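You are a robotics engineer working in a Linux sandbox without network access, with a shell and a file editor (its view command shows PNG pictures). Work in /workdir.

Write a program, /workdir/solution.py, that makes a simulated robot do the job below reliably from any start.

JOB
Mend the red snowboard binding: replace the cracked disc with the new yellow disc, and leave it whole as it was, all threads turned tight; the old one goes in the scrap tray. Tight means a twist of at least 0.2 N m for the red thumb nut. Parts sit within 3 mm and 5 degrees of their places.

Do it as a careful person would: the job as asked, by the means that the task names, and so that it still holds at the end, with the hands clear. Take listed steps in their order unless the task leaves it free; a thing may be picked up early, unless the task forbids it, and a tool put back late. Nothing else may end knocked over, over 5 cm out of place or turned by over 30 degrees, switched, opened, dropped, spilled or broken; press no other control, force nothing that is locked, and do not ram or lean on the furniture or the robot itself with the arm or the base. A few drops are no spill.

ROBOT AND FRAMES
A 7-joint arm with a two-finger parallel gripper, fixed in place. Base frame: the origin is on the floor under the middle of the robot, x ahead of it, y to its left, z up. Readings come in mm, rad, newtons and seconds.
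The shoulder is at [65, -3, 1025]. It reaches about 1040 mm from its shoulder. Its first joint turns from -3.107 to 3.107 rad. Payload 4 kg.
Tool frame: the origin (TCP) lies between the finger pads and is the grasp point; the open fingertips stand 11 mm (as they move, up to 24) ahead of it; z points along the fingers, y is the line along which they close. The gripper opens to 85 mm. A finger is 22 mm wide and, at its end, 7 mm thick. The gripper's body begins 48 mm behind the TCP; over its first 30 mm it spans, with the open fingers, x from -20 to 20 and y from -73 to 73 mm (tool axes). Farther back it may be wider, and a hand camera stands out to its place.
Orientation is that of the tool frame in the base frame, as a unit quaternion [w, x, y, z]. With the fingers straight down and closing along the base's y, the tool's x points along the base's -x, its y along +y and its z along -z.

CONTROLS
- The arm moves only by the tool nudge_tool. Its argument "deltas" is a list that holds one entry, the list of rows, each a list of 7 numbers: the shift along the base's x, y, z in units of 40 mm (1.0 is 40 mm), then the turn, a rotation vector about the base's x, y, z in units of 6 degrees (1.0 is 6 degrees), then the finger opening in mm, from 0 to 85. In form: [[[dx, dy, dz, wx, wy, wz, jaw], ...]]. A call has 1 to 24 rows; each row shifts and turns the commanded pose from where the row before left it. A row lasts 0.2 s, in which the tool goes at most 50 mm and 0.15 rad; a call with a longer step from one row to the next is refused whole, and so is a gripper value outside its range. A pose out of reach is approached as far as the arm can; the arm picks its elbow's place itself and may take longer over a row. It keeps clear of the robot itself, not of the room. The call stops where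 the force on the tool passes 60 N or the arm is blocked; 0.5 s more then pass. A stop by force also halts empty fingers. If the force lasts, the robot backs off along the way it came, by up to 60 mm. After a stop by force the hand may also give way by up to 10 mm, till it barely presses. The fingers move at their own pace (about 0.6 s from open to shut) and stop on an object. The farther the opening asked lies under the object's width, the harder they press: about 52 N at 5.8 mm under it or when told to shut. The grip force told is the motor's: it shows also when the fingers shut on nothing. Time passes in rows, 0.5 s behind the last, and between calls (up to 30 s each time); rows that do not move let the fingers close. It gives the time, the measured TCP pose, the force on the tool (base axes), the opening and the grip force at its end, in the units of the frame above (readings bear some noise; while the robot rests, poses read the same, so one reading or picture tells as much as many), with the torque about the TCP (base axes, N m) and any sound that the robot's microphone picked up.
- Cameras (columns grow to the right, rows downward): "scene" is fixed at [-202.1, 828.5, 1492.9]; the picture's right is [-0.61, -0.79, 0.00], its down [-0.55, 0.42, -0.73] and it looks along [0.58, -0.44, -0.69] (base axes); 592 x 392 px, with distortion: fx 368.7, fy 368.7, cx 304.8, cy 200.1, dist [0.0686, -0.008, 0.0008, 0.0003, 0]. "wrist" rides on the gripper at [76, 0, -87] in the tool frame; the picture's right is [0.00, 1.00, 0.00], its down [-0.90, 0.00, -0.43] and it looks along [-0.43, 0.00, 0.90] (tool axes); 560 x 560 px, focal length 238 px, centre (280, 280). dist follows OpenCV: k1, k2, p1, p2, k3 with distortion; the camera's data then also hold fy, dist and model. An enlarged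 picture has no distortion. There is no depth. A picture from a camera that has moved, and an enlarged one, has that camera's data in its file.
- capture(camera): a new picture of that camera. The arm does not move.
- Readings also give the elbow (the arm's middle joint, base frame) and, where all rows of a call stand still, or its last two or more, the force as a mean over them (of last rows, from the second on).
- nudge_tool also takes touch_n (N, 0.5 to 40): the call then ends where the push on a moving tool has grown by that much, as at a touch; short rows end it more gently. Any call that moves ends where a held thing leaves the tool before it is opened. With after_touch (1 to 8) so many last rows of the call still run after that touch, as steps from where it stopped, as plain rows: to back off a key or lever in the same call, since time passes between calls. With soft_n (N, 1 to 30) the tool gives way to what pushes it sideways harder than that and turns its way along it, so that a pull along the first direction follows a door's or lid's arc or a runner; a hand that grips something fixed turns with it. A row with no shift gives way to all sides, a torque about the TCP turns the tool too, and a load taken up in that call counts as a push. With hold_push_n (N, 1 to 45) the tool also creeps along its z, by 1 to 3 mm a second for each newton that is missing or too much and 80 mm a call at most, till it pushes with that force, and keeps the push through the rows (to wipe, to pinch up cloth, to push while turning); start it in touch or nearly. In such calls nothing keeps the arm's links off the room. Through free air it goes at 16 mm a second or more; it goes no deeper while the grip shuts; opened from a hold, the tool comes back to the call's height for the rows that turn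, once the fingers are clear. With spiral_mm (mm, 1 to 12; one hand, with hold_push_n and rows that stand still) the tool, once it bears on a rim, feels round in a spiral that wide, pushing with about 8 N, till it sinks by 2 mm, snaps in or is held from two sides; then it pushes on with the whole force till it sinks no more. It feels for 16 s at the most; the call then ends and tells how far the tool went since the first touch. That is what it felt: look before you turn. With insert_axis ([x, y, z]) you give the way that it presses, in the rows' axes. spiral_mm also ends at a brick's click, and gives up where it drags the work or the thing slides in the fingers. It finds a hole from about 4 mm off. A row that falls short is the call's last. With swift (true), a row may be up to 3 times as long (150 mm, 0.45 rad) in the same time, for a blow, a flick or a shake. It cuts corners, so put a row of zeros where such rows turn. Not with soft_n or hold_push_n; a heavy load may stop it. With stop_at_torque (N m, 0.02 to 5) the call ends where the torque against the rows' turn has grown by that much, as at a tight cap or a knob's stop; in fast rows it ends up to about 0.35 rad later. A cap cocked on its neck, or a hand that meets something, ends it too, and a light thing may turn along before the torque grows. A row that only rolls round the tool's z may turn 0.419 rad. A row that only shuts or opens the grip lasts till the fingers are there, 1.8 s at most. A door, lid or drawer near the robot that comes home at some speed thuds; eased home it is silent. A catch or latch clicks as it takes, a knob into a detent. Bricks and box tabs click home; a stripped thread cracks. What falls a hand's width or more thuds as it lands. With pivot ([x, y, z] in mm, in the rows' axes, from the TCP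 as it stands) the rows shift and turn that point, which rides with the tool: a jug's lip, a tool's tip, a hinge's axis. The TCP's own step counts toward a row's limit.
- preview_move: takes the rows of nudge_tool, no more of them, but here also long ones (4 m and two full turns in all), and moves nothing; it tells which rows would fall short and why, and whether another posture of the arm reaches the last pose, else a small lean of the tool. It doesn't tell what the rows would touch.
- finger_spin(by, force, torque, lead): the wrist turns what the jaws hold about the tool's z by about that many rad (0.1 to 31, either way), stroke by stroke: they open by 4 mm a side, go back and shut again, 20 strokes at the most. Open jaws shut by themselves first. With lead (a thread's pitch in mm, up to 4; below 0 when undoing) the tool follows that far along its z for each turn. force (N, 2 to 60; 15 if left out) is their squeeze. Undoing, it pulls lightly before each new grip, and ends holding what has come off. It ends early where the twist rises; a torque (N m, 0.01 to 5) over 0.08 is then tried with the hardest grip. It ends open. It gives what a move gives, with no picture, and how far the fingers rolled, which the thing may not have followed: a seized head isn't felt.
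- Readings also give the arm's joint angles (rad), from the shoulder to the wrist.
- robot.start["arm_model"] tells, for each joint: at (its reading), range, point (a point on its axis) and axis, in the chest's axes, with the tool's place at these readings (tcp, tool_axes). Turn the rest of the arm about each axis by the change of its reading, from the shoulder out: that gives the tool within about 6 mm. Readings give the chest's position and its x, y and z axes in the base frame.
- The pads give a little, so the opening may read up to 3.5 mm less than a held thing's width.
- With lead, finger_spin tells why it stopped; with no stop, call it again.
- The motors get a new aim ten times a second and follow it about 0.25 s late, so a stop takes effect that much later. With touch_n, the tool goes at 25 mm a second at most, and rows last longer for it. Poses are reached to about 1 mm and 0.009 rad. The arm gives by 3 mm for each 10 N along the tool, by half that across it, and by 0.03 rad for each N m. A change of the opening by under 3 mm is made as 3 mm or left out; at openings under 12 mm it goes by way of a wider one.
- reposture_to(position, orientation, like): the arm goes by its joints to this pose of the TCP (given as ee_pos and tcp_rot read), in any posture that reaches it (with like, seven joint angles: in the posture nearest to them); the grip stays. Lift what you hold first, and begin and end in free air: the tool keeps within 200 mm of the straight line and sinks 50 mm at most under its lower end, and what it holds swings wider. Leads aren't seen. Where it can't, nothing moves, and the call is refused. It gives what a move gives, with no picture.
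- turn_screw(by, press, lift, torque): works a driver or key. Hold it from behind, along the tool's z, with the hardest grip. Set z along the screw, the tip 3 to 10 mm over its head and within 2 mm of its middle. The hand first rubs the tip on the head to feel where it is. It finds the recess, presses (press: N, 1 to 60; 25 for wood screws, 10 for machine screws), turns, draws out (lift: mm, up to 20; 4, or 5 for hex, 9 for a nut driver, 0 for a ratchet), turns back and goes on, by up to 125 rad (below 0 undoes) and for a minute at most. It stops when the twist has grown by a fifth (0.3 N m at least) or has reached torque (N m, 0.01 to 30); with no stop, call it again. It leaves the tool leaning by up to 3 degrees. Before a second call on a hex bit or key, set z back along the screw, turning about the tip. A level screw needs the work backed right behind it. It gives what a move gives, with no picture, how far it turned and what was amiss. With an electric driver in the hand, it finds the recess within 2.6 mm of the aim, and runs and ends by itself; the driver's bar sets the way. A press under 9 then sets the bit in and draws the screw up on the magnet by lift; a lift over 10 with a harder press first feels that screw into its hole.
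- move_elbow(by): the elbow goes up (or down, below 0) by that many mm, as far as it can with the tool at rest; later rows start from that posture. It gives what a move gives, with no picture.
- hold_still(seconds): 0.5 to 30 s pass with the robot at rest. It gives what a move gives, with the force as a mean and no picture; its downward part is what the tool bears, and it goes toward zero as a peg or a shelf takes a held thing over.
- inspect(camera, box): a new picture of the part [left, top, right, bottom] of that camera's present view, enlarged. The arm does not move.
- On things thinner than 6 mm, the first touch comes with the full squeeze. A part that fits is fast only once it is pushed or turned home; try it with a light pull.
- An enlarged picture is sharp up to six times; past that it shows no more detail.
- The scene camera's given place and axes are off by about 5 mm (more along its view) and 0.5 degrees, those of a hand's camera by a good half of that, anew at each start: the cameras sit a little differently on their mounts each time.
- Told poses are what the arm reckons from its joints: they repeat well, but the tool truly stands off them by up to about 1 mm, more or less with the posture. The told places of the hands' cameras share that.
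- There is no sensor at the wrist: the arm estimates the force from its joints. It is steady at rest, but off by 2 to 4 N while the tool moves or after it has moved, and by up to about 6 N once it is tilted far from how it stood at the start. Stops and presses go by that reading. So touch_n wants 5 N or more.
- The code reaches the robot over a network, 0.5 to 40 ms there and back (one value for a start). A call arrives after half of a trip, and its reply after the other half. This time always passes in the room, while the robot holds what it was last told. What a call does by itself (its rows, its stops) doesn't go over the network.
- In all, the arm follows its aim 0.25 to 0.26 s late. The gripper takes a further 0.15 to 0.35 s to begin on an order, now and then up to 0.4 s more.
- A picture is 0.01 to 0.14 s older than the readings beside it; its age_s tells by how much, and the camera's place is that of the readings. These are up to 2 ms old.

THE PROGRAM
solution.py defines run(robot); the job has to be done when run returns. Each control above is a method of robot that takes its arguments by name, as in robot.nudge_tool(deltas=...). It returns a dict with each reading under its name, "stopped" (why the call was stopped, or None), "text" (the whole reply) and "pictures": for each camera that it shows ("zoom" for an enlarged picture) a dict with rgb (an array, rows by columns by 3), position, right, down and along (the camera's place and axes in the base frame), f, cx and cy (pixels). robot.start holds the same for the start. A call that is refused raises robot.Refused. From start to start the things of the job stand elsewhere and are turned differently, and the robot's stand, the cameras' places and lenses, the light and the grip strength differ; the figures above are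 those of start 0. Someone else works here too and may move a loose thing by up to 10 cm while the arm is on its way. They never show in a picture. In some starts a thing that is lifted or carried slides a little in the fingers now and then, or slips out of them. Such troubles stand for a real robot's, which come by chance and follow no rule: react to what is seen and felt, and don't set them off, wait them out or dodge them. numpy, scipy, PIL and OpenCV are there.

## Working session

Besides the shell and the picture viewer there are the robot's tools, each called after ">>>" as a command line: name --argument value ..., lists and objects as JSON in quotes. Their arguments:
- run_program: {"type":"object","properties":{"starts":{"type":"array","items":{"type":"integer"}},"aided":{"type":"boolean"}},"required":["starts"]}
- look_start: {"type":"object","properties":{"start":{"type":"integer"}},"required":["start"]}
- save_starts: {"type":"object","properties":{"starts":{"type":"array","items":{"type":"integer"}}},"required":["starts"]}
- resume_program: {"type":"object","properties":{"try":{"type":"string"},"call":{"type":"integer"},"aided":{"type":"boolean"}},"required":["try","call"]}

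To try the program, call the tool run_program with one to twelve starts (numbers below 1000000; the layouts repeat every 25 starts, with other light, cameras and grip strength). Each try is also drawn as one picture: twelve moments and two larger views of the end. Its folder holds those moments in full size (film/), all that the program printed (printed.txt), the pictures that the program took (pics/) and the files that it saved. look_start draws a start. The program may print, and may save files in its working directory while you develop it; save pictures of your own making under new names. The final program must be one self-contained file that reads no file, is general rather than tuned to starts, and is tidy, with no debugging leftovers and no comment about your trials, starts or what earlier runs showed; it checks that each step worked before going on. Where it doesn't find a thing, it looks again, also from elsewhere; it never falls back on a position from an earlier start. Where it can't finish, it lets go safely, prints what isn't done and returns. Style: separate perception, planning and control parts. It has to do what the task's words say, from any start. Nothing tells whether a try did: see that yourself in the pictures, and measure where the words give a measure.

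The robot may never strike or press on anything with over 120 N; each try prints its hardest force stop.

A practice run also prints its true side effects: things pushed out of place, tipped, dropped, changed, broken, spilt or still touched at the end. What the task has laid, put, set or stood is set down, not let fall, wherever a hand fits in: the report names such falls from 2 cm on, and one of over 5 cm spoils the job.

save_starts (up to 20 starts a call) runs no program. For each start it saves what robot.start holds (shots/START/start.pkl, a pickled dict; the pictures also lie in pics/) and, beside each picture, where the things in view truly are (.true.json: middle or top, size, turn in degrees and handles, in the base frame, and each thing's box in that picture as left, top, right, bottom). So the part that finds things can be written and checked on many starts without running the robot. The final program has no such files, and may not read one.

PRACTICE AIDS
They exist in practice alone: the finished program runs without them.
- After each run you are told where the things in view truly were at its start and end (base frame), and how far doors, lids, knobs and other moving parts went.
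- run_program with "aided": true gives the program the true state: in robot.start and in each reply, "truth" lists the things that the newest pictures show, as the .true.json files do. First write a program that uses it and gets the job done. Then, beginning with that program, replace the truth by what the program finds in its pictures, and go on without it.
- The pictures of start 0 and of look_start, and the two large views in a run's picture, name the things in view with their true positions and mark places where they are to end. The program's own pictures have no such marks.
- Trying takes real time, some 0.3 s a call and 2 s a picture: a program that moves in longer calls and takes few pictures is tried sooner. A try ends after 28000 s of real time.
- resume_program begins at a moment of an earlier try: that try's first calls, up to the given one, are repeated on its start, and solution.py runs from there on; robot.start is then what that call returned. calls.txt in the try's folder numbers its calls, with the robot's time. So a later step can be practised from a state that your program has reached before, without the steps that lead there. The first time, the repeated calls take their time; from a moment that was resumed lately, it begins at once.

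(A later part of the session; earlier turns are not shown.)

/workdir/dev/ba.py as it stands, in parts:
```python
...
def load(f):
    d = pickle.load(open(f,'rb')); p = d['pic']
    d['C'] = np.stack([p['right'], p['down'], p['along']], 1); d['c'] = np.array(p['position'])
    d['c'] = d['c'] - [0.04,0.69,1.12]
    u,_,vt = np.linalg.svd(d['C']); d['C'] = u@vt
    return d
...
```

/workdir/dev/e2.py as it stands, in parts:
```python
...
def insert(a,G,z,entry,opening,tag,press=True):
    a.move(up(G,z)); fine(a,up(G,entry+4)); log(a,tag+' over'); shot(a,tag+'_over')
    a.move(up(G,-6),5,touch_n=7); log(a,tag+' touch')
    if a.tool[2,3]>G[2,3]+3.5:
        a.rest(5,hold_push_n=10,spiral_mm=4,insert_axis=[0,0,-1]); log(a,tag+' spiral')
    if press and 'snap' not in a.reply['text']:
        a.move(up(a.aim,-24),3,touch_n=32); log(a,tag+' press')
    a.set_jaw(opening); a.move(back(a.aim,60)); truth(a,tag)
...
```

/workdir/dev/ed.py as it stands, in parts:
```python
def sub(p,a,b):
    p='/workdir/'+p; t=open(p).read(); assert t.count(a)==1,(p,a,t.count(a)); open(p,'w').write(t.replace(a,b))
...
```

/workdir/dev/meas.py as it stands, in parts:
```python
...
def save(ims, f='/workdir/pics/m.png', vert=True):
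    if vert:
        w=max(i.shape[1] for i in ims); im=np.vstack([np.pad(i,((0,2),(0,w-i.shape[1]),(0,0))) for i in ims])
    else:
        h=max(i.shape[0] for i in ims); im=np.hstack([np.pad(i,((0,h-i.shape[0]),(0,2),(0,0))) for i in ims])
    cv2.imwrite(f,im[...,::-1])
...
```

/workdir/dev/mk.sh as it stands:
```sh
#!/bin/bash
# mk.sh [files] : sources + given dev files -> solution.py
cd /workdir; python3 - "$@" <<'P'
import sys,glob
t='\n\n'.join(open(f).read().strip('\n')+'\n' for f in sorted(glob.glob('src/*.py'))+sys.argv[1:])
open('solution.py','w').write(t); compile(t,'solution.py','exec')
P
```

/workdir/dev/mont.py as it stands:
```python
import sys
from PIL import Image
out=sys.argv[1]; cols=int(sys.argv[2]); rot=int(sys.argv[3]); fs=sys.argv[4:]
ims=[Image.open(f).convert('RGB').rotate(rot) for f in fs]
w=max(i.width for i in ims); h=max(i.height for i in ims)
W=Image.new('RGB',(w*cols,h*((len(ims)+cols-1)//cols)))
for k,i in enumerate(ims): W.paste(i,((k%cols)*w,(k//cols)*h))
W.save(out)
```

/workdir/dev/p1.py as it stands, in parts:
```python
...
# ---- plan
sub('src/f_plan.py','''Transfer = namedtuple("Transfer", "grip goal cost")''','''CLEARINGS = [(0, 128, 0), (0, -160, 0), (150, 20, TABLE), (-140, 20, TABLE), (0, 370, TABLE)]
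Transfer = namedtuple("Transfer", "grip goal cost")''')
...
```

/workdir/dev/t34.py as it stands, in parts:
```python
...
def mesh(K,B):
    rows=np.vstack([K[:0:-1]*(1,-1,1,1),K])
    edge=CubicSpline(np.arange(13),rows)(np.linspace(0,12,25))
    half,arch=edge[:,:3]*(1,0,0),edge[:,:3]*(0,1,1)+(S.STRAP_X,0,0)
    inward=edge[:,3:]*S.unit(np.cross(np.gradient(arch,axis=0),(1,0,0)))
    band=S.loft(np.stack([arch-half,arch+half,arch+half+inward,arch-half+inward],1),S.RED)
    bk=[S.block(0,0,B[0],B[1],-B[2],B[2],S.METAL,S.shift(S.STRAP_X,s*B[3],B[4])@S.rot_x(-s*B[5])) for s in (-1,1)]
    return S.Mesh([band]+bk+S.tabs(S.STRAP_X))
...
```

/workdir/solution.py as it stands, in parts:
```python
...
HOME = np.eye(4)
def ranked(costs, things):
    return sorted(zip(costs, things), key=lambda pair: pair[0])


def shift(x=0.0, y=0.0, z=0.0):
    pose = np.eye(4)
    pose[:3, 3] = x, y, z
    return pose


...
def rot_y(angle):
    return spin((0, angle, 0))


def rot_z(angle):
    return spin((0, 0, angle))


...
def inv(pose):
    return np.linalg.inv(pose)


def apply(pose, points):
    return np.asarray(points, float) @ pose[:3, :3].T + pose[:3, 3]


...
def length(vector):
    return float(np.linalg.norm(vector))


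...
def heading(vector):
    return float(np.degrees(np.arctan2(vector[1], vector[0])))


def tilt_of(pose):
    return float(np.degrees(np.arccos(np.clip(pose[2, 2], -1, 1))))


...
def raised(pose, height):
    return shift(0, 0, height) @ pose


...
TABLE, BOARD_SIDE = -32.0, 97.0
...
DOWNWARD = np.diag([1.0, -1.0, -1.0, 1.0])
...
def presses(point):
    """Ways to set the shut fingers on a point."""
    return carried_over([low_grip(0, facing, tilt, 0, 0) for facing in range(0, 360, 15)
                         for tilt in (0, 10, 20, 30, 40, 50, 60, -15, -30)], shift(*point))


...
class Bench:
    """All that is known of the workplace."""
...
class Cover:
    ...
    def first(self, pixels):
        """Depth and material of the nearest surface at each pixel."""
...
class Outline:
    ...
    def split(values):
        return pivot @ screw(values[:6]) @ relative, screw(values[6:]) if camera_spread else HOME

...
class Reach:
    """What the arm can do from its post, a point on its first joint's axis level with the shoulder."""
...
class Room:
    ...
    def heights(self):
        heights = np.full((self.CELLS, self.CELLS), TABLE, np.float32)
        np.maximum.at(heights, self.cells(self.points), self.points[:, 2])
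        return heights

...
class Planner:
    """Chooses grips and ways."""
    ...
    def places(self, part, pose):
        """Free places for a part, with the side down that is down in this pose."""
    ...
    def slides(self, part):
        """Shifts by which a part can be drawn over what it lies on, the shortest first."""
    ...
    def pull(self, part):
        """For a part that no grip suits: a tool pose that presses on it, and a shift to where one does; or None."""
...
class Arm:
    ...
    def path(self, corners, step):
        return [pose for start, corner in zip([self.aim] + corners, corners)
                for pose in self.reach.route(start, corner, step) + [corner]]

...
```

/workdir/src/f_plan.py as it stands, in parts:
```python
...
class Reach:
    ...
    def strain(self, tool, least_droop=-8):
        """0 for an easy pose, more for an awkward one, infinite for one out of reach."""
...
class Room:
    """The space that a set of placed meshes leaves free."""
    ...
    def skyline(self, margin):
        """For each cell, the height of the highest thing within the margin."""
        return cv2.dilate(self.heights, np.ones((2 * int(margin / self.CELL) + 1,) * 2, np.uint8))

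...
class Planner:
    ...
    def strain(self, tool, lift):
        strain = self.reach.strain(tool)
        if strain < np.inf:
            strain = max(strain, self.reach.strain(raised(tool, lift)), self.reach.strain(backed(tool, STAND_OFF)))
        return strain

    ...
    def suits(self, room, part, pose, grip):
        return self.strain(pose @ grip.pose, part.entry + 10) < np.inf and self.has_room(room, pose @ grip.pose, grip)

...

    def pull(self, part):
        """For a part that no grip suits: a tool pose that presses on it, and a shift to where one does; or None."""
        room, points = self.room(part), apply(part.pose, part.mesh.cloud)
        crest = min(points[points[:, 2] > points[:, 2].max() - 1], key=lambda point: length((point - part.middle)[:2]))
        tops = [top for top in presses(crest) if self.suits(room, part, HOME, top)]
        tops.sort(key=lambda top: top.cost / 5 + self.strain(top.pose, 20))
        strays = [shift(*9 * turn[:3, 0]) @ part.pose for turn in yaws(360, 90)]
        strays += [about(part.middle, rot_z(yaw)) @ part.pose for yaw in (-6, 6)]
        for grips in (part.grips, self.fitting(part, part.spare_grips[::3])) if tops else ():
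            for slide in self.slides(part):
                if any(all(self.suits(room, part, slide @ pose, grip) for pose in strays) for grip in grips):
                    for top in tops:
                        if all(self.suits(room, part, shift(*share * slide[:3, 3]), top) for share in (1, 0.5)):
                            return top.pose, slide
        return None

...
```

View /tmp/m249.png

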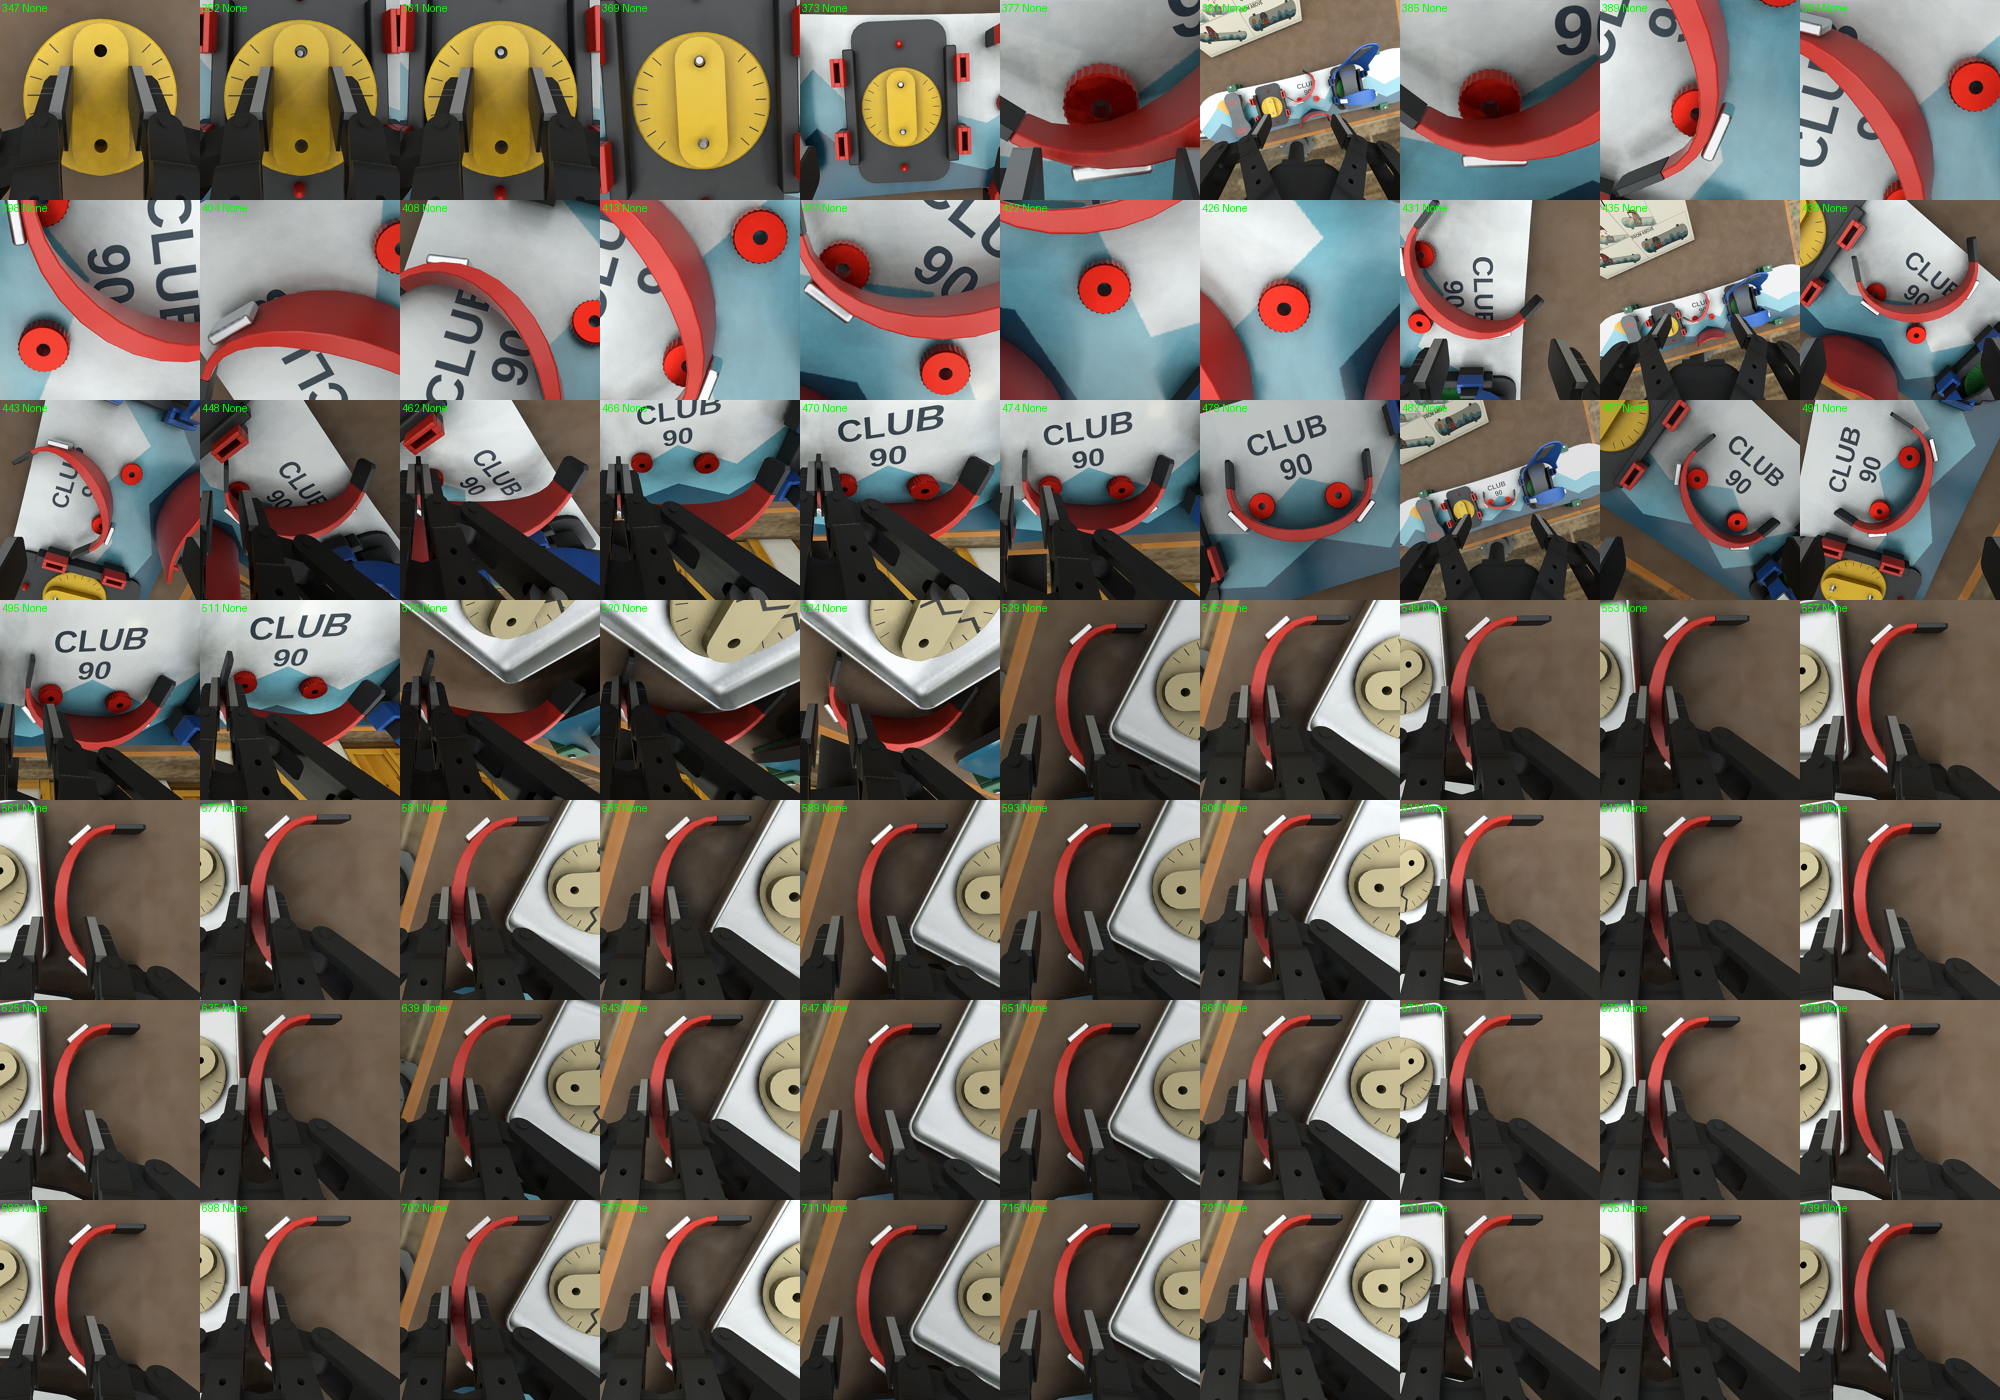

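```bash
cd /workdir && python3 - <<'E'
from PIL import Image, ImageDraw
import glob, json
fs=sorted(glob.glob('runs/042_start249/pics/*.png'))
sel=[f for f in fs if 60<=int(f.split('/')[-1][:3])<345][:32]+sorted(glob.glob('runs/042_start249/film/*.png'))[4:12]
im=Image.new('RGB',(240*8,240*5))
for i,f in enumerate(sel):
    a=Image.open(f).convert('RGB')
    if 'film' in f:
        w,h=a.size; a=a.crop((int(w*.44),int(h*.3),int(w*.68),int(h*.66)))
    a=a.resize((240,240),Image.LANCZOS)
    ImageDraw.Draw(a).text((2,2),f.split('/')[-1][:8],fill=(0,255,0))
    im.paste(a,((i%8)*240,(i//8)*240))
im.save('/tmp/m249b.png')
E
cat dev/ed.py dev/core.py; sed -n 474,575p solution.py
cat > /tmp/t246.py <<'E'
import sys,time; sys.path.insert(0,'/workdir')
from solution import *
b=Bench(); r=Reach(np.array([0-515,0.4-80,1025-772.])); P=Planner(b,r)
for p in (b.strap,b.highback,b.footbed,*b.nuts): p.pose=p.park; p.fast=False
b.tray.pose=shift(-75,400,TABLE); b.old_disc.pose=shift(-75,400,TABLE+3.5); b.old_disc.fast=False
d=b.new_disc; d.pose=shift(83,273,TABLE)@rot_z(49); d.fast=False
t=time.time(); pl=P.pull(d); print(None if pl is None else (pl[0][:3,3].round(), tilt_of(pl[0]@DOWNWARD), pl[1][:3,3].round()), time.time()-t)
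print('slides',[s[:3,3].round().tolist() for s in list(P.slides(d))[:8]])
E
python3 /tmp/t246.py
```

```text
def sub(p,a,b):
    p='/workdir/'+p; t=open(p).read(); assert t.count(a)==1,(p,a,t.count(a)); open(p,'w').write(t.replace(a,b))
def between(p,a,b,new):
    p='/workdir/'+p; t=open(p).read(); i=t.index(a); j=t.index(b,i) if b else len(t); open(p,'w').write(t[:i]+new+t[j:])
import sys, types, glob, pickle
sys.path.insert(0,'/workdir/dev')
import numpy as np, cv2
np.set_printoptions(suppress=True, precision=2, linewidth=200)
S=types.ModuleType('S')
exec(compile(''.join(open(f).read() for f in sorted(glob.glob('/workdir/src/*.py'))),'S','exec'),S.__dict__)
def draw(view, bodies, scale=1, outl=None, hand=False):
    im=(255*(np.clip(view.image[...,:3],0,255)/255)**.75).astype(np.uint8)
    im=cv2.resize(im,None,fx=scale,fy=scale,interpolation=cv2.INTER_CUBIC)
    cov=S.Cover(view,list(bodies)+view.hand())
    for m,p in bodies:
        o=S.Outline(view,m,p,cov)
        for q,h in zip(o.pixels,o.hued): cv2.circle(im,tuple(((q+.5)*scale-.5).round().astype(int).tolist()),1 if scale>1 else 0,(0,255,0) if h else (0,255,255),-1)
    if hand:
        g=np.stack(np.meshgrid(np.arange(0,560,5),np.arange(0,560,5)),-1).reshape(-1,2)
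        for q in g[cov.first(g)[1]==S.HAND]: cv2.circle(im,tuple((q*scale).astype(int).tolist()),0,(255,0,255),-1)
    return im
def sheet(ims, cols=3, f='/workdir/pics/m.png'):
    h=max(i.shape[0] for i in ims); w=max(i.shape[1] for i in ims)
    W=np.zeros((h*((len(ims)+cols-1)//cols),w*cols,3),np.uint8)
    for k,i in enumerate(ims): W[(k//cols)*h:(k//cols)*h+i.shape[0],(k%cols)*w:(k%cols)*w+i.shape[1]]=i
    cv2.imwrite(f,W[...,::-1])

MOUNT=np.eye(4); MOUNT[:3,:3]=np.array([[0,1,0],[-.9029,0,-.4299],[-.4299,0,.9029]]).T; MOUNT[:3,3]=76.3,0,-86.8
def told(pic):
    C=np.eye(4); C[:3,:3]=np.array([pic['right'],pic['down'],pic['along']]).T; C[:3,3]=pic['position']; return C
def load(f,mount=MOUNT,frame=np.eye(4),balance=(1,1,1)):
    d=pickle.load(open(f,'rb')); T=S.inv(frame)@d['tool']
    scene=d['pic']['rgb'].shape[0]!=560
    v=S.View(d['pic'],S.inv(d['frame']@frame)@told(d['pic']) if scene else T@mount,balance,T,d['jaw']); v.d=d; return v
def pp(P): return f"{P[:3,3].round(2)} {S.rotvec(P).round(2)}"
def case(f):
    d=pickle.load(open(f,'rb')); d['V']=[S.View(v['pic'],v['pose'],v['balance'],v['tool'],v['jaw']) for v in d['views']]
    b=S.Bench()
    for p,(n,pose) in zip(b.parts,d['parts']): p.pose=pose
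    d['bench']=b; d['T']={x['name']:x for x in d['truth'] or []}; return d
def agree_im(d, mesh=None, k=0):
    b=d['bench']; v=d['V'][k]; pose=d['pose']
    part=min((p for p in b.parts[1:] if p.pose is not None),key=lambda p:np.abs(p.pose-pose).sum()+(0 if mesh is None or p.name==mesh else 1e6))
    cov=S.Cover(v,[(part.mesh,pose)]+b.bodies(part)+v.hand()); w=max(3.0,v.scale(S.apply(pose,part.mesh.middle)))
    o=S.Outline(v,part.mesh,pose,cov).search(w); ok=o.found&(np.abs(o.misses(S.inv(v.pose)@pose))<w/2)
    im=np.ascontiguousarray((255*(np.clip(v.image[...,:3],0,255)/255)**.8).astype(np.uint8))
    for q,g,h in zip(o.pixels,ok,o.hued):
        if h: cv2.circle(im,tuple(q.round().astype(int).tolist()),1 if g else 2,(0,255,0) if g else (0,0,255),-1)
    return im
class Part:
    """A thing of the job, where it belongs, and what is known of it now."""

    def __init__(self, name, mesh, material, pose=HOME, grips=(), spare_grips=(), twins=(HOME,), park=None,
                 entry=0.0, slack=9.0, tip=(115, 80)):
        self.name, self.mesh, self.material = name, mesh, material
        self.grips = list(grips)                # those with which it can be fitted
        self.spare_grips = list(spare_grips)    # those that serve only to stand it up
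        self.twins = list(twins)                # turns after which it looks the same
        self.home = HOME if pose is None else pose
        self.park = park        # where it waits while the binding is open
        self.entry = entry      # how high over its place it first meets what takes it
        self.slack = slack      # how far it can slide down in the fingers and still be held
        self.tip = tip          # a tilt beyond which it is tipped to a lesser one, and left to right itself further
        self.pose = pose        # None while it has not been found
        self.fast = pose is not None
        self.sighting = None    # a grip, and how far a fit from there is off

    @property
    def middle(self):
        return apply(self.pose, self.mesh.middle)

    def height_over(self, goal):
        return self.middle[2] - apply(goal, self.mesh.middle)[2]

    def note(self, pose, last):
        """Of the poses that look like the one seen, take the nearest to the last, and in doubt the upright one."""
        self.pose = min((pose @ twin for twin in self.twins), key=lambda twin: apart(twin, last)[1] + tilt_of(twin) / 3)

    def gap(self, point, pose):
        """How near to a point the part comes in this pose, seen from above."""
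        return np.linalg.norm((apply(pose, self.mesh.cloud) - point)[:, :2], axis=1).min()

    def is_at(self, goal, distance):
        """Whether no point of it is farther than that from where it would be in the pose `goal`."""
        return np.linalg.norm(apply(self.pose - goal, self.mesh.points), axis=1).max() < distance

    def mistrust(self, failed):
        """Make the grips near one that has failed a later choice, most of all those from the same side."""
        for grips in (self.grips, self.spare_grips):
            for index, grip in enumerate(grips):
                near, alike = np.maximum(1 - np.array(apart(grip.pose, failed.pose)) / 30, 0)
                grips[index] = grip._replace(cost=grip.cost + near * (12 + 20 * alike))

    def is_over_home(self):
        """Whether it is in or just over its place."""
        return length((self.middle - apply(self.home, self.mesh.middle))[:2]) < 6 and tilt_of(self.pose) < 12


def edge_stands():
    """Where the highback can stand: on its rim, with its tabs hanging over an edge of the board."""
    return [shift(0, y, 0) @ rot_z(turn) @ shift(-54.2 - edge, 0, -35.5)
            for y, edge in ((-160, 98.5), (128, 109)) for turn in (0, 180)]


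def thumb_nut(home, park):
    twins = [turn @ side for turn in yaws(360, 2) for side in (HOME, raised(DOWNWARD, NUT_HEIGHT))]
    return Part("thumb nut", nut_mesh(), RED, home, nut_grips([(0, 0), (0, 6), (0, -6)]), spare_nut_grips(), twins,
                park, entry=6, tip=(60, 48))


class Bench:
    """All that is known of the workplace."""

    def __init__(self):
        self.board = Part("board", joined([(bench_mesh(), HOME), (studs_mesh(), HOME)]), DECK)
        self.baseplate = Part("baseplate", baseplate_mesh(), RED, grips=baseplate_grips())
        self.strap = Part("strap", strap_mesh(), RED, HOME, strap_grips(), strap_wall_grips(),
                          (HOME, about((STRAP_X, 0, 0), rot_z(180))), shift(105, -160, -18.2), entry=15, slack=28)
        self.highback = Part("highback", highback_mesh(), RED, HOME, highback_grips(), highback_wall_grips(),
                             park=edge_stands()[0], entry=15, slack=45)
        self.footbed = Part("footbed", footbed_mesh(), RED, HOME, footbed_grips([(10, 54, 74)]),
                            footbed_grips([(10, 54, 64), (66, 60, 70), (-57, 75, 85)]), park=shift(0, 135, -5),
                            entry=9, slack=28)
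        self.nuts = [thumb_nut(shift(x, 0, BAR_TOP), shift(0, y, 0)) for x, y in ((STUD_X, -120), (-STUD_X, -185))]
        self.old_disc = Part("cracked disc", disc_mesh(BEIGE), BEIGE, HOME, disc_grips(), spare_disc_grips(), entry=23)
        self.new_disc = Part("yellow disc", disc_mesh(YELLOW), YELLOW, None, disc_grips(), spare_disc_grips(), entry=23)
        self.tray = Part("scrap tray", tray_mesh(), PALE, None)
        self.card = Part("instruction card", card_mesh(), PRINT, None)
        self.binding = [self.baseplate, self.old_disc, *self.nuts, self.footbed, self.highback, self.strap]
        self.parts = [self.board, *self.binding, self.new_disc, self.tray, self.card]

    def neighbours(self, part):
        """The loose parts near a part, the nearest first."""
        loose = [other for other in (*self.nuts, self.strap, self.footbed) if other is not part and not other.fast]
        gaps = [other.gap(part.middle, other.pose) for other in loose]
        return [other for gap, other in ranked(gaps, loose) if gap < part.mesh.radius + 70]

    def bodies(self, *without):
        """The placed meshes of all parts but these."""
        return [(part.mesh, part.pose) for part in self.parts if part.pose is not None and part not in without]


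# ================================================================ perception: pictures and model fits

HUES = {RED: 3, YELLOW: 4, BEIGE: 5, PALE: 6}


def hue_scores(rgb):
    """How red, yellow, beige and pale each pixel is, from 0 to 1."""
    r, g, b = np.moveaxis(rgb, -1, 0)
    red = (r - g - np.abs(g - b)) / (r + 25)
None 0.7106759548187256
slides [[10.0, 0.0, 0.0], [10.0, 3.0, 0.0], [9.0, 5.0, 0.0], [7.0, 7.0, 0.0], [5.0, 9.0, 0.0], [3.0, 10.0, 0.0], [0.0, 10.0, 0.0], [-3.0, 10.0, 0.0]]
```

View /tmp/m249b.png

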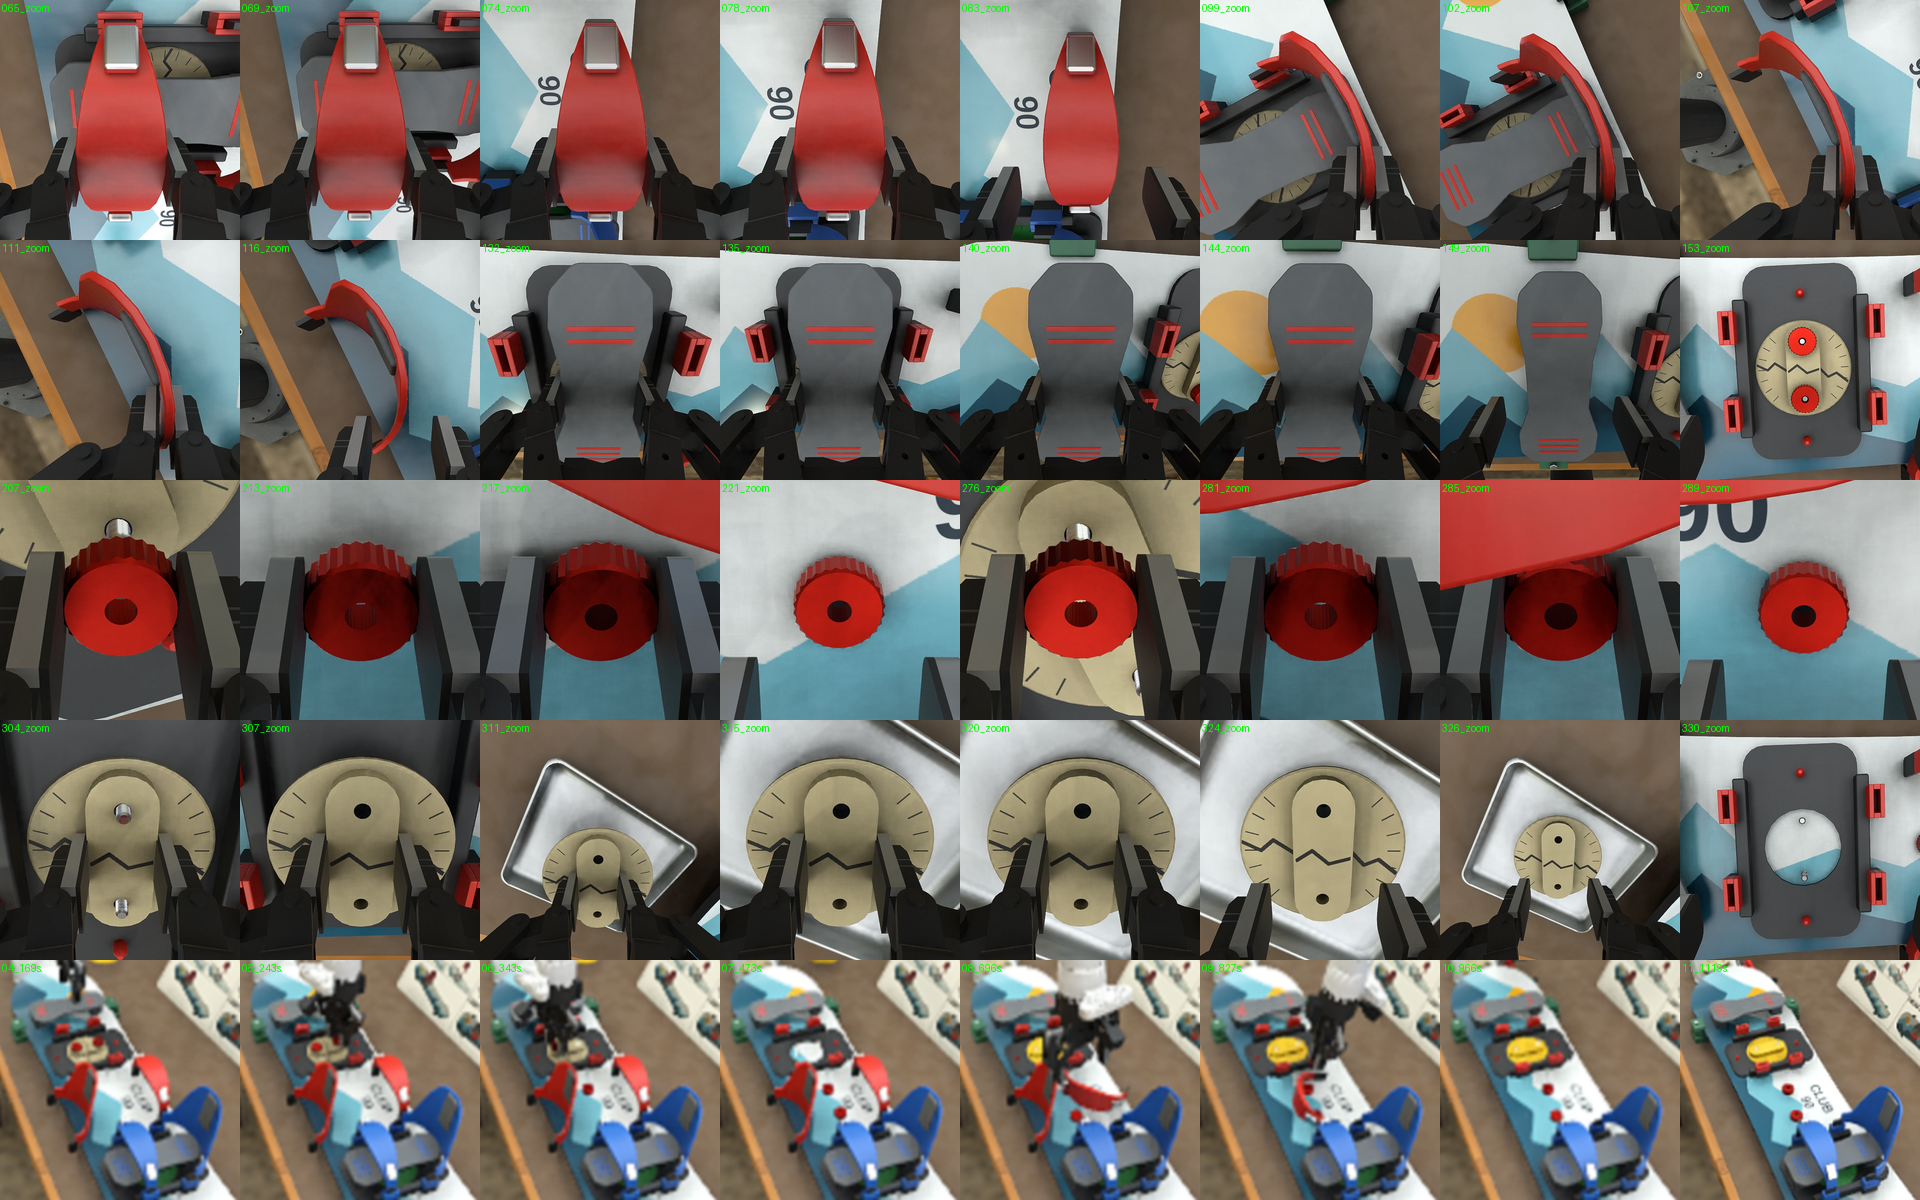

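```bash
cd /workdir && cp -r src bak/src_042 && python3 - <<'E'
import sys; sys.path.insert(0,'dev')
from ed import sub
sub('src/f_plan.py','''    def pull(self, part):
        """For a part that no grip suits: a tool pose that presses on it, and a shift to where one does; or None."""
        room, points = self.room(part), apply(part.pose, part.mesh.cloud)
        crest = min(points[points[:, 2] > points[:, 2].max() - 1], key=lambda point: length((point - part.middle)[:2]))
        tops = [top for top in presses(crest) if self.suits(room, part, HOME, top)]
        tops.sort(key=lambda top: top.cost / 5 + self.strain(top.pose, 20))
''','''    def crests(self, part):
        """Spots on top of a part that have nothing over them, the high and central ones first."""
        room, itself, chosen = self.room(part), Room([(part.mesh, part.pose)]), []
        cells = itself.cells(itself.points)
        points = itself.points[itself.points[:, 2] > np.maximum(itself.skyline(10), room.heights)[cells] - 1]
        for _, point in ranked([length((point - part.middle)[:2]) - 3 * point[2] for point in points], points):
            if len(chosen) < 16 and all(length(point - other) > 8 for other in chosen):
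                chosen.append(point)
        return chosen

    def pull(self, part):
        """For a part that no grip suits: a tool pose that presses on it, and a shift to where one does; or None."""
        room = self.room(part)
        choices = ([top for top in presses(crest) if self.suits(room, part, HOME, top)] for crest in self.crests(part))
        tops = sorted(next(filter(None, choices), []), key=lambda top: top.cost / 5 + self.strain(top.pose, 20))
''')
E
grep -n -A4 '^def ranked' src/*.py; dev/mk.sh
cat > /tmp/t246.py <<'E'
import sys,time; sys.path.insert(0,'/workdir')
from solution import *
np.set_printoptions(suppress=True)
b=Bench(); r=Reach(np.array([0-515,0.4-80,1025-772.])); P=Planner(b,r)
for p in (b.strap,b.highback,b.footbed,*b.nuts): p.pose=p.park; p.fast=False
b.tray.pose=shift(-75,400,TABLE); b.old_disc.pose=shift(-75,400,TABLE+3.5); b.old_disc.fast=False
d=b.new_disc; d.fast=False
for x,y,a in ((83,273,49),(83,273,130),(83,273,0),(20,300,0),(125,150,80)):
    d.pose=shift(x,y,TABLE)@rot_z(a)
    t=time.time(); pl=P.pull(d)
    print((x,y,a),None if pl is None else ('tcp',pl[0][:3,3].round(),'tilt',round(tilt_of(pl[0]@DOWNWARD)),'slide',pl[1][:3,3].round()), round(time.time()-t,1),flush=True)
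E
cat > /tmp/t249.py <<'E'
import sys,json; sys.path.insert(0,'/workdir')
from solution import *
np.set_printoptions(suppress=True)
M=np.eye(4); M[:3,:3]=np.array([[0,1,0],[-.9029,0,-.4299],[-.4299,0,.9029]]).T; M[:3,3]=76.3,0,-86.8
F=shift(484,385,772)@rot_z(45); b=Bench(); P=Planner(b,None)
hb=cKDTree(apply(b.highback.park,b.highback.mesh.cloud)); st=cKDTree(apply(b.strap.park,b.strap.mesh.cloud))
for n in (373,381,435,482):
    d=json.load(open(f'/workdir/runs/042_start249/pics/{n}_{"zoom" if n==373 else "wrist"}.json'))
    C=np.eye(4); C[:3,:3]=np.array([d['right'],d['down'],d['along']]).T; C[:3,3]=d['position']
    print(n,(inv(F)@C)[:3,3].round())
for n in (221,377,448,462,466,470,474):
    d=json.load(open(f'/workdir/runs/042_start249/pics/{n}_zoom.json'))
    print(n,'cam',apply(inv(F),np.array(d['position'])).round(),'along',(inv(F)[:3,:3]@d['along']).round(2),'right',(inv(F)[:3,:3]@d['right']).round(2))
E
timeout 60 python3 /tmp/t246.py & timeout 60 python3 /tmp/t249.py; wait
python3 dev/mont.py /tmp/m3.png 4 0 runs/042_start249/pics/{381_wrist,435_wrist,439_zoom,443_zoom,448_zoom,462_zoom,466_zoom,482_wrist}.png; awk '$1>=385 && $1<=432 {printf "%s:%s:%s ", $1,$2,$4}' runs/042_start249/calls.txt
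```

```text
src/a_head.py:35:def ranked(costs, things):
src/a_head.py-36-    return sorted(zip(costs, things), key=lambda pair: pair[0])
src/a_head.py-37-
src/a_head.py-38-
src/a_head.py-39-def shift(x=0.0, y=0.0, z=0.0):
373 [ 25.  -3. 285.]
381 [  28. -127.  360.]
435 [  99. -170.  359.]
482 [  23. -167.  360.]
221 cam [  78. -120.  157.] along [-0.44  0.01 -0.9 ] right [-0.05 -1.    0.01]
377 cam [  74. -135.  159.] along [-0.42  0.08 -0.9 ] right [-0.19 -0.98  0.  ]
448 cam [ 91. -21. 156.] along [-0.46 -0.37 -0.81] right [ 0.72 -0.69 -0.1 ]
462 cam [ 84. -24. 125.] along [-0.46 -0.37 -0.81] right [ 0.72 -0.69 -0.09]
466 cam [ 121. -131.  148.] along [-0.55  0.2  -0.81] right [-0.23 -0.97 -0.09]
470 cam [ 117. -132.  114.] along [-0.52  0.21 -0.83] right [-0.24 -0.97 -0.09]
474 cam [ 122. -137.  158.] along [-0.51  0.21 -0.83] right [-0.24 -0.97 -0.1 ]
(83, 273, 49) None 12.2
(83, 273, 130) ('tcp', array([ 98., 279.,  10.]), 'tilt', 0, 'slide', array([-45.,  78.,   0.])) 9.2
(83, 273, 0) ('tcp', array([ 99., 279.,  11.]), 'tilt', 10, 'slide', array([30., 52.,  0.])) 8.7
(20, 300, 0) None 11.4
(125, 150, 80) None 3.0
385:702.0:inspect 386:702.3:preview_move 387:706.2:nudge_tool 388:706.9:nudge_tool 389:706.9:capture 390:708.0:preview_move 391:710.7:nudge_tool 392:711.4:nudge_tool 393:711.4:inspect 394:711.4:preview_move 395:715.1:nudge_tool 396:715.9:nudge_tool 397:715.9:inspect 398:745.9:preview_move 399:750.0:nudge_tool 400:750.7:nudge_tool 401:750.7:inspect 402:751.1:preview_move 403:752.0:nudge_tool 404:752.7:nudge_tool 405:753.4:nudge_tool 406:754.1:nudge_tool 407:754.8:nudge_tool 408:755.5:nudge_tool 409:756.3:nudge_tool 410:758.6:nudge_tool 411:759.9:nudge_tool 412:760.8:nudge_tool 413:761.9:nudge_tool 414:762.6:nudge_tool 415:762.6:inspect 416:763.0:preview_move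 417:767.7:nudge_tool 418:768.4:nudge_tool 419:768.4:inspect 420:770.5:nudge_tool 421:771.8:nudge_tool 422:772.5:nudge_tool 423:772.5:inspect 424:773.9:nudge_tool 425:775.2:nudge_tool 426:776.0:nudge_tool 427:776.0:inspect 428:776.4:preview_move 429:778.1:nudge_tool 430:778.8:nudge_tool 431:778.8:inspect 432:779.2:preview_move 
```

View /tmp/m3.png

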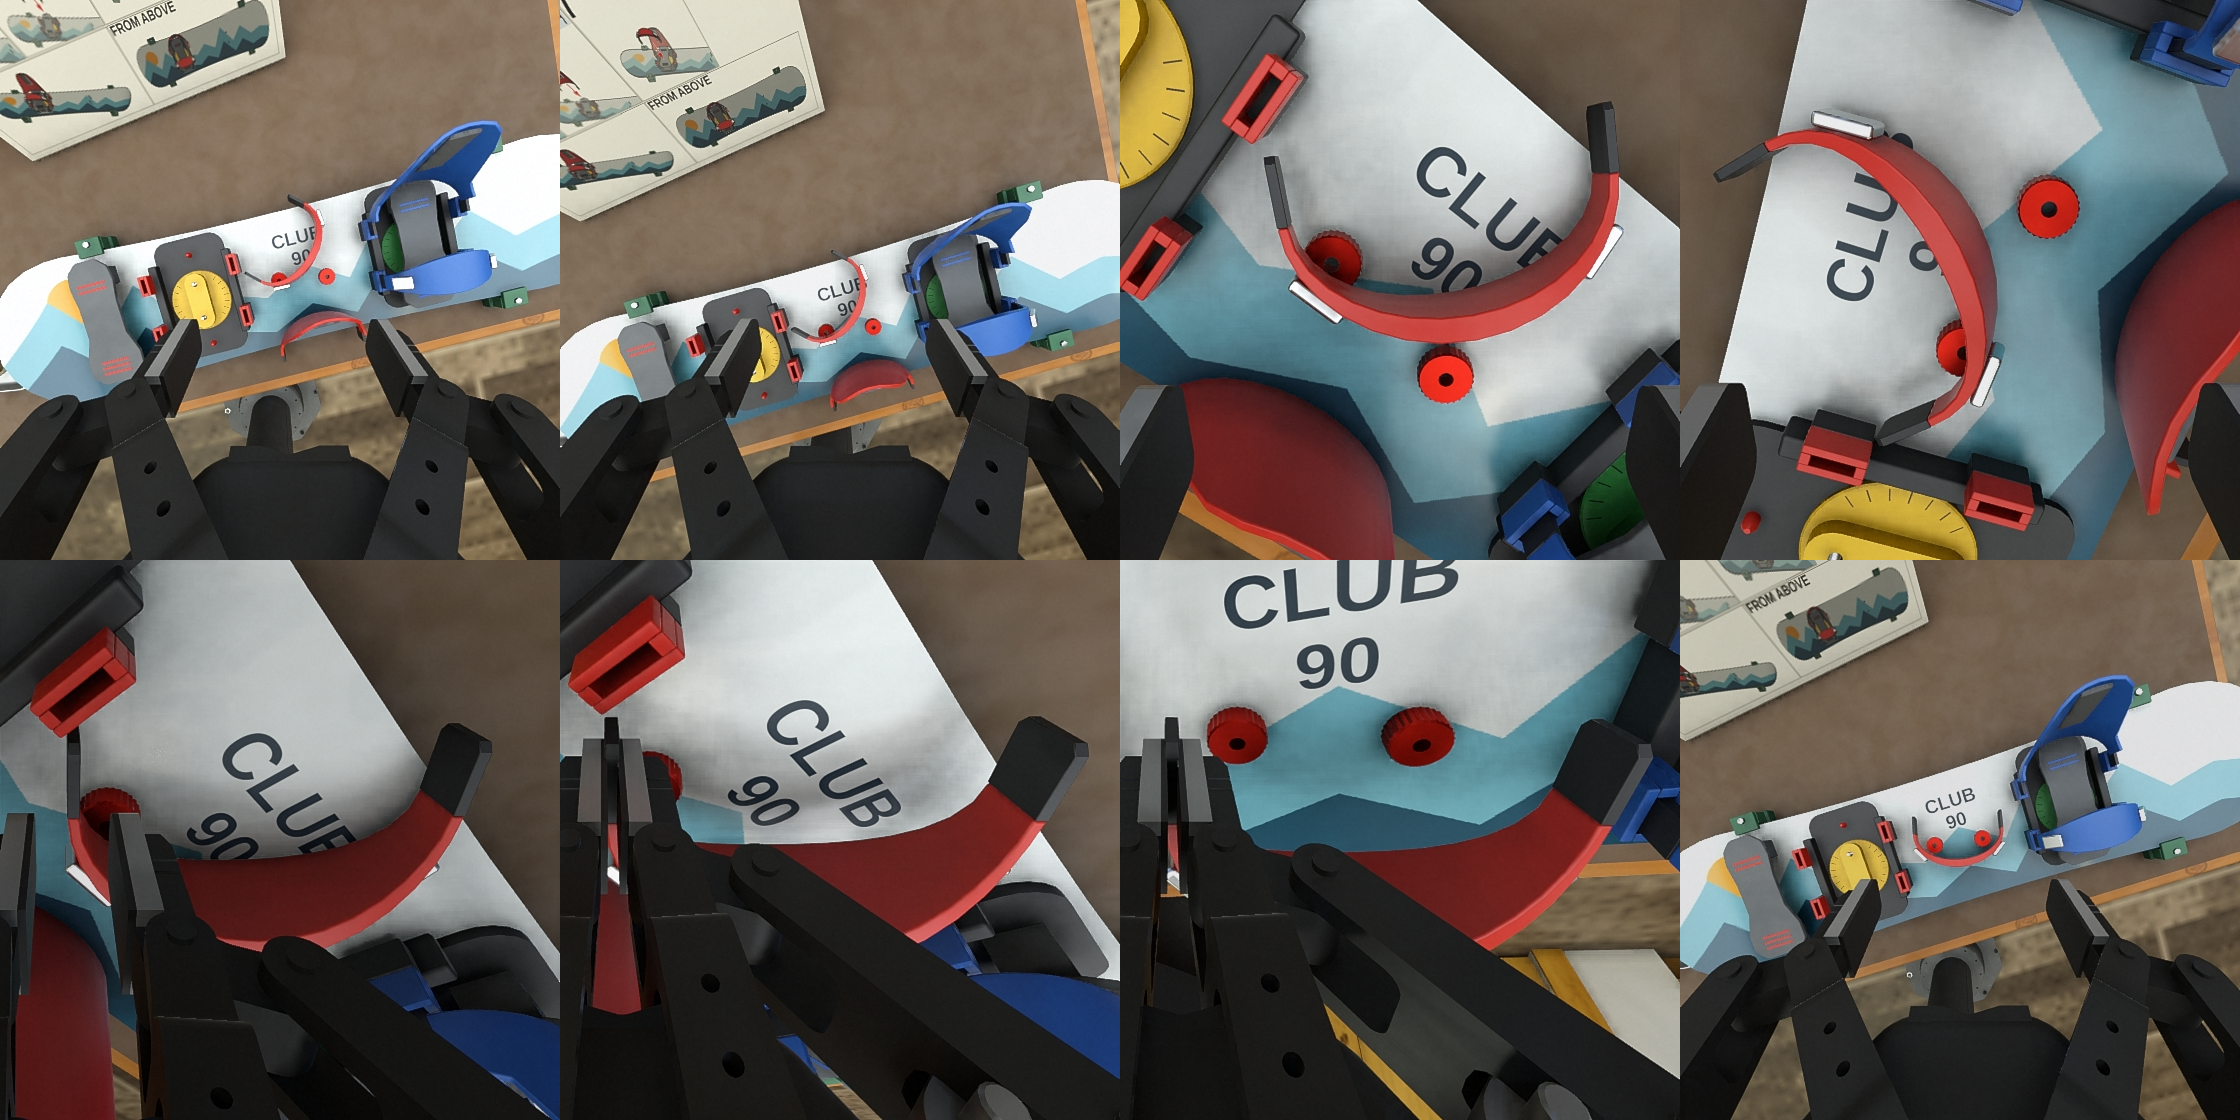

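```bash
cd /workdir && cat > /tmp/t246.py <<'E'
import sys,time; sys.path.insert(0,'/workdir')
from solution import *
np.set_printoptions(suppress=True)
b=Bench(); r=Reach(np.array([0-515,0.4-80,1025-772.])); P=Planner(b,r)
for p in (b.strap,b.highback,b.footbed,*b.nuts): p.pose=p.park; p.fast=False
b.tray.pose=shift(-75,400,TABLE); b.old_disc.pose=shift(-75,400,TABLE+3.5); b.old_disc.fast=False
d=b.new_disc; d.fast=False
d.pose=shift(83,273,TABLE)@rot_z(49); room=P.room(d)
for c in P.crests(d):
    t=time.time(); tops=[top for top in presses(c) if P.suits(room,d,HOME,top)]
    print(c.round(),len(tops),round(time.time()-t,1),flush=True)
for y in range(230,330,10): print(y,[int(room.heights[room.cells(np.array([[x,y,0.]]))][0]) for x in range(40,140,10)])
E
cat > /tmp/t249.py <<'E'
import sys,json,time; sys.path.insert(0,'/workdir')
from solution import *
np.set_printoptions(suppress=True)
b=Bench(); r=Reach(np.array([-614,70,253.])); P=Planner(b,r)
for p in (b.strap,b.highback,b.footbed,*b.nuts): p.pose=p.park; p.fast=False
b.tray.pose=shift(0,376,TABLE)@rot_z(171); b.old_disc.pose=shift(0,376,TABLE+3.5); b.old_disc.fast=False
b.new_disc.pose=HOME
s=b.strap; hb=cKDTree(apply(b.highback.park,b.highback.mesh.cloud))
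lying=rot_y(-90)
for pose in P.places(s,lying):
    m=apply(pose,s.mesh.middle)
    if abs(m[1]+160)<30 and abs(m[0])<40:
        print(m.round(),round(heading(pose[:3,2])),[round(hb.query(apply(raised(pose,h),s.mesh.cloud))[0].min()) for h in (0,11,30,50,70,90)],flush=True)
E
timeout 40 python3 /tmp/t246.py > /tmp/o1 2>&1 & timeout 40 python3 /tmp/t249.py > /tmp/o2 2>&1; wait; cat /tmp/o1 /tmp/o2; grep -n -A14 '^def low_grip' src/*.py
```

```text
[ 84. 273. -15.] 0 0.4
[ 76. 275. -15.] 0 0.3
[ 84. 265. -15.] 0 0.2
[ 88. 280. -15.] 0 0.2
[ 92. 269. -15.] 0 0.2
[ 79. 283. -15.] 0 0.2
[ 96. 278. -15.] 1 0.1
[ 70. 281. -15.] 0 0.2
[ 89. 289. -15.] 3 0.3
[ 92. 260. -16.] 0 0.3
[ 80. 292. -15.] 1 0.2
[101. 271. -15.] 0 0.2
[ 98. 288. -15.] 9 0.2
[103. 282. -15.] 8 0.2
[ 91. 297. -15.] 20 0.3
[104. 293. -15.] 20 0.2
230 [8, 8, 8, 8, 8, 8, 8, -32, -32, -32]
240 [12, 12, 12, 12, 12, 12, 12, -32, -32, -32]
250 [14, 14, 14, 14, 14, 14, -32, -32, -32, -32]
260 [19, 19, 19, 19, 19, -32, -32, -32, -32, -32]
270 [22, 22, 22, 22, -32, -32, -32, -32, -32, -32]
280 [30, 28, -32, -32, -32, -32, -32, -32, -32, -32]
290 [-32, -32, -32, -32, -32, -32, -32, -32, -32, -32]
300 [-32, -32, -32, -32, -32, -32, -32, -32, -32, -32]
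310 [-32, -32, -32, -32, -32, -32, -32, -32, -32, -32]
320 [-32, -32, -32, -32, -32, -32, -32, -32, -32, -32]
[   0. -160.   22.] 180 [17, 16, 13, 10, 8, 8]
[   8. -167.   22.] -30 [11, 10, 8, 6, 5, 10]
[   0. -160.   22.] 0 [36, 35, 33, 31, 31, 33]
src/cc_grips.py:18:def low_grip(floor, facing, tilt, width, opening, cost=0, back=0):
src/cc_grips.py-19-    """A grip on something low, drawn `back` from its middle, with the pads' lowest corner at the height `floor`."""
src/cc_grips.py-20-    pose = hand_pose((0, 0, 0), facing, tilt) @ shift(np.clip(tilt / 2.5, -10, 10) - back, 0, -tip_reach(width))
src/cc_grips.py-21-    lowest = apply(pose, [(x, 0, tip_reach(width)) for x in (-11, 11)])[:, 2].min()
src/cc_grips.py-22-    return Grip(raised(pose, floor - lowest), width, opening, cost + abs(tilt) + 2 * abs(back))
src/cc_grips.py-23-
src/cc_grips.py-24-
src/cc_grips.py-25-def carried_over(grips, turn):
src/cc_grips.py-26-    return [grip._replace(pose=turn @ grip.pose) for grip in grips]
src/cc_grips.py-27-
src/cc_grips.py-28-
src/cc_grips.py-29-def wall_grips(places, cost=0):
src/cc_grips.py-30-    """Grips from all round on a thin wall, at places given by a point, the wall's normal and its thickness."""
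src/cc_grips.py-31-    grips = []
src/cc_grips.py-32-    for point, normal, width in places:
```

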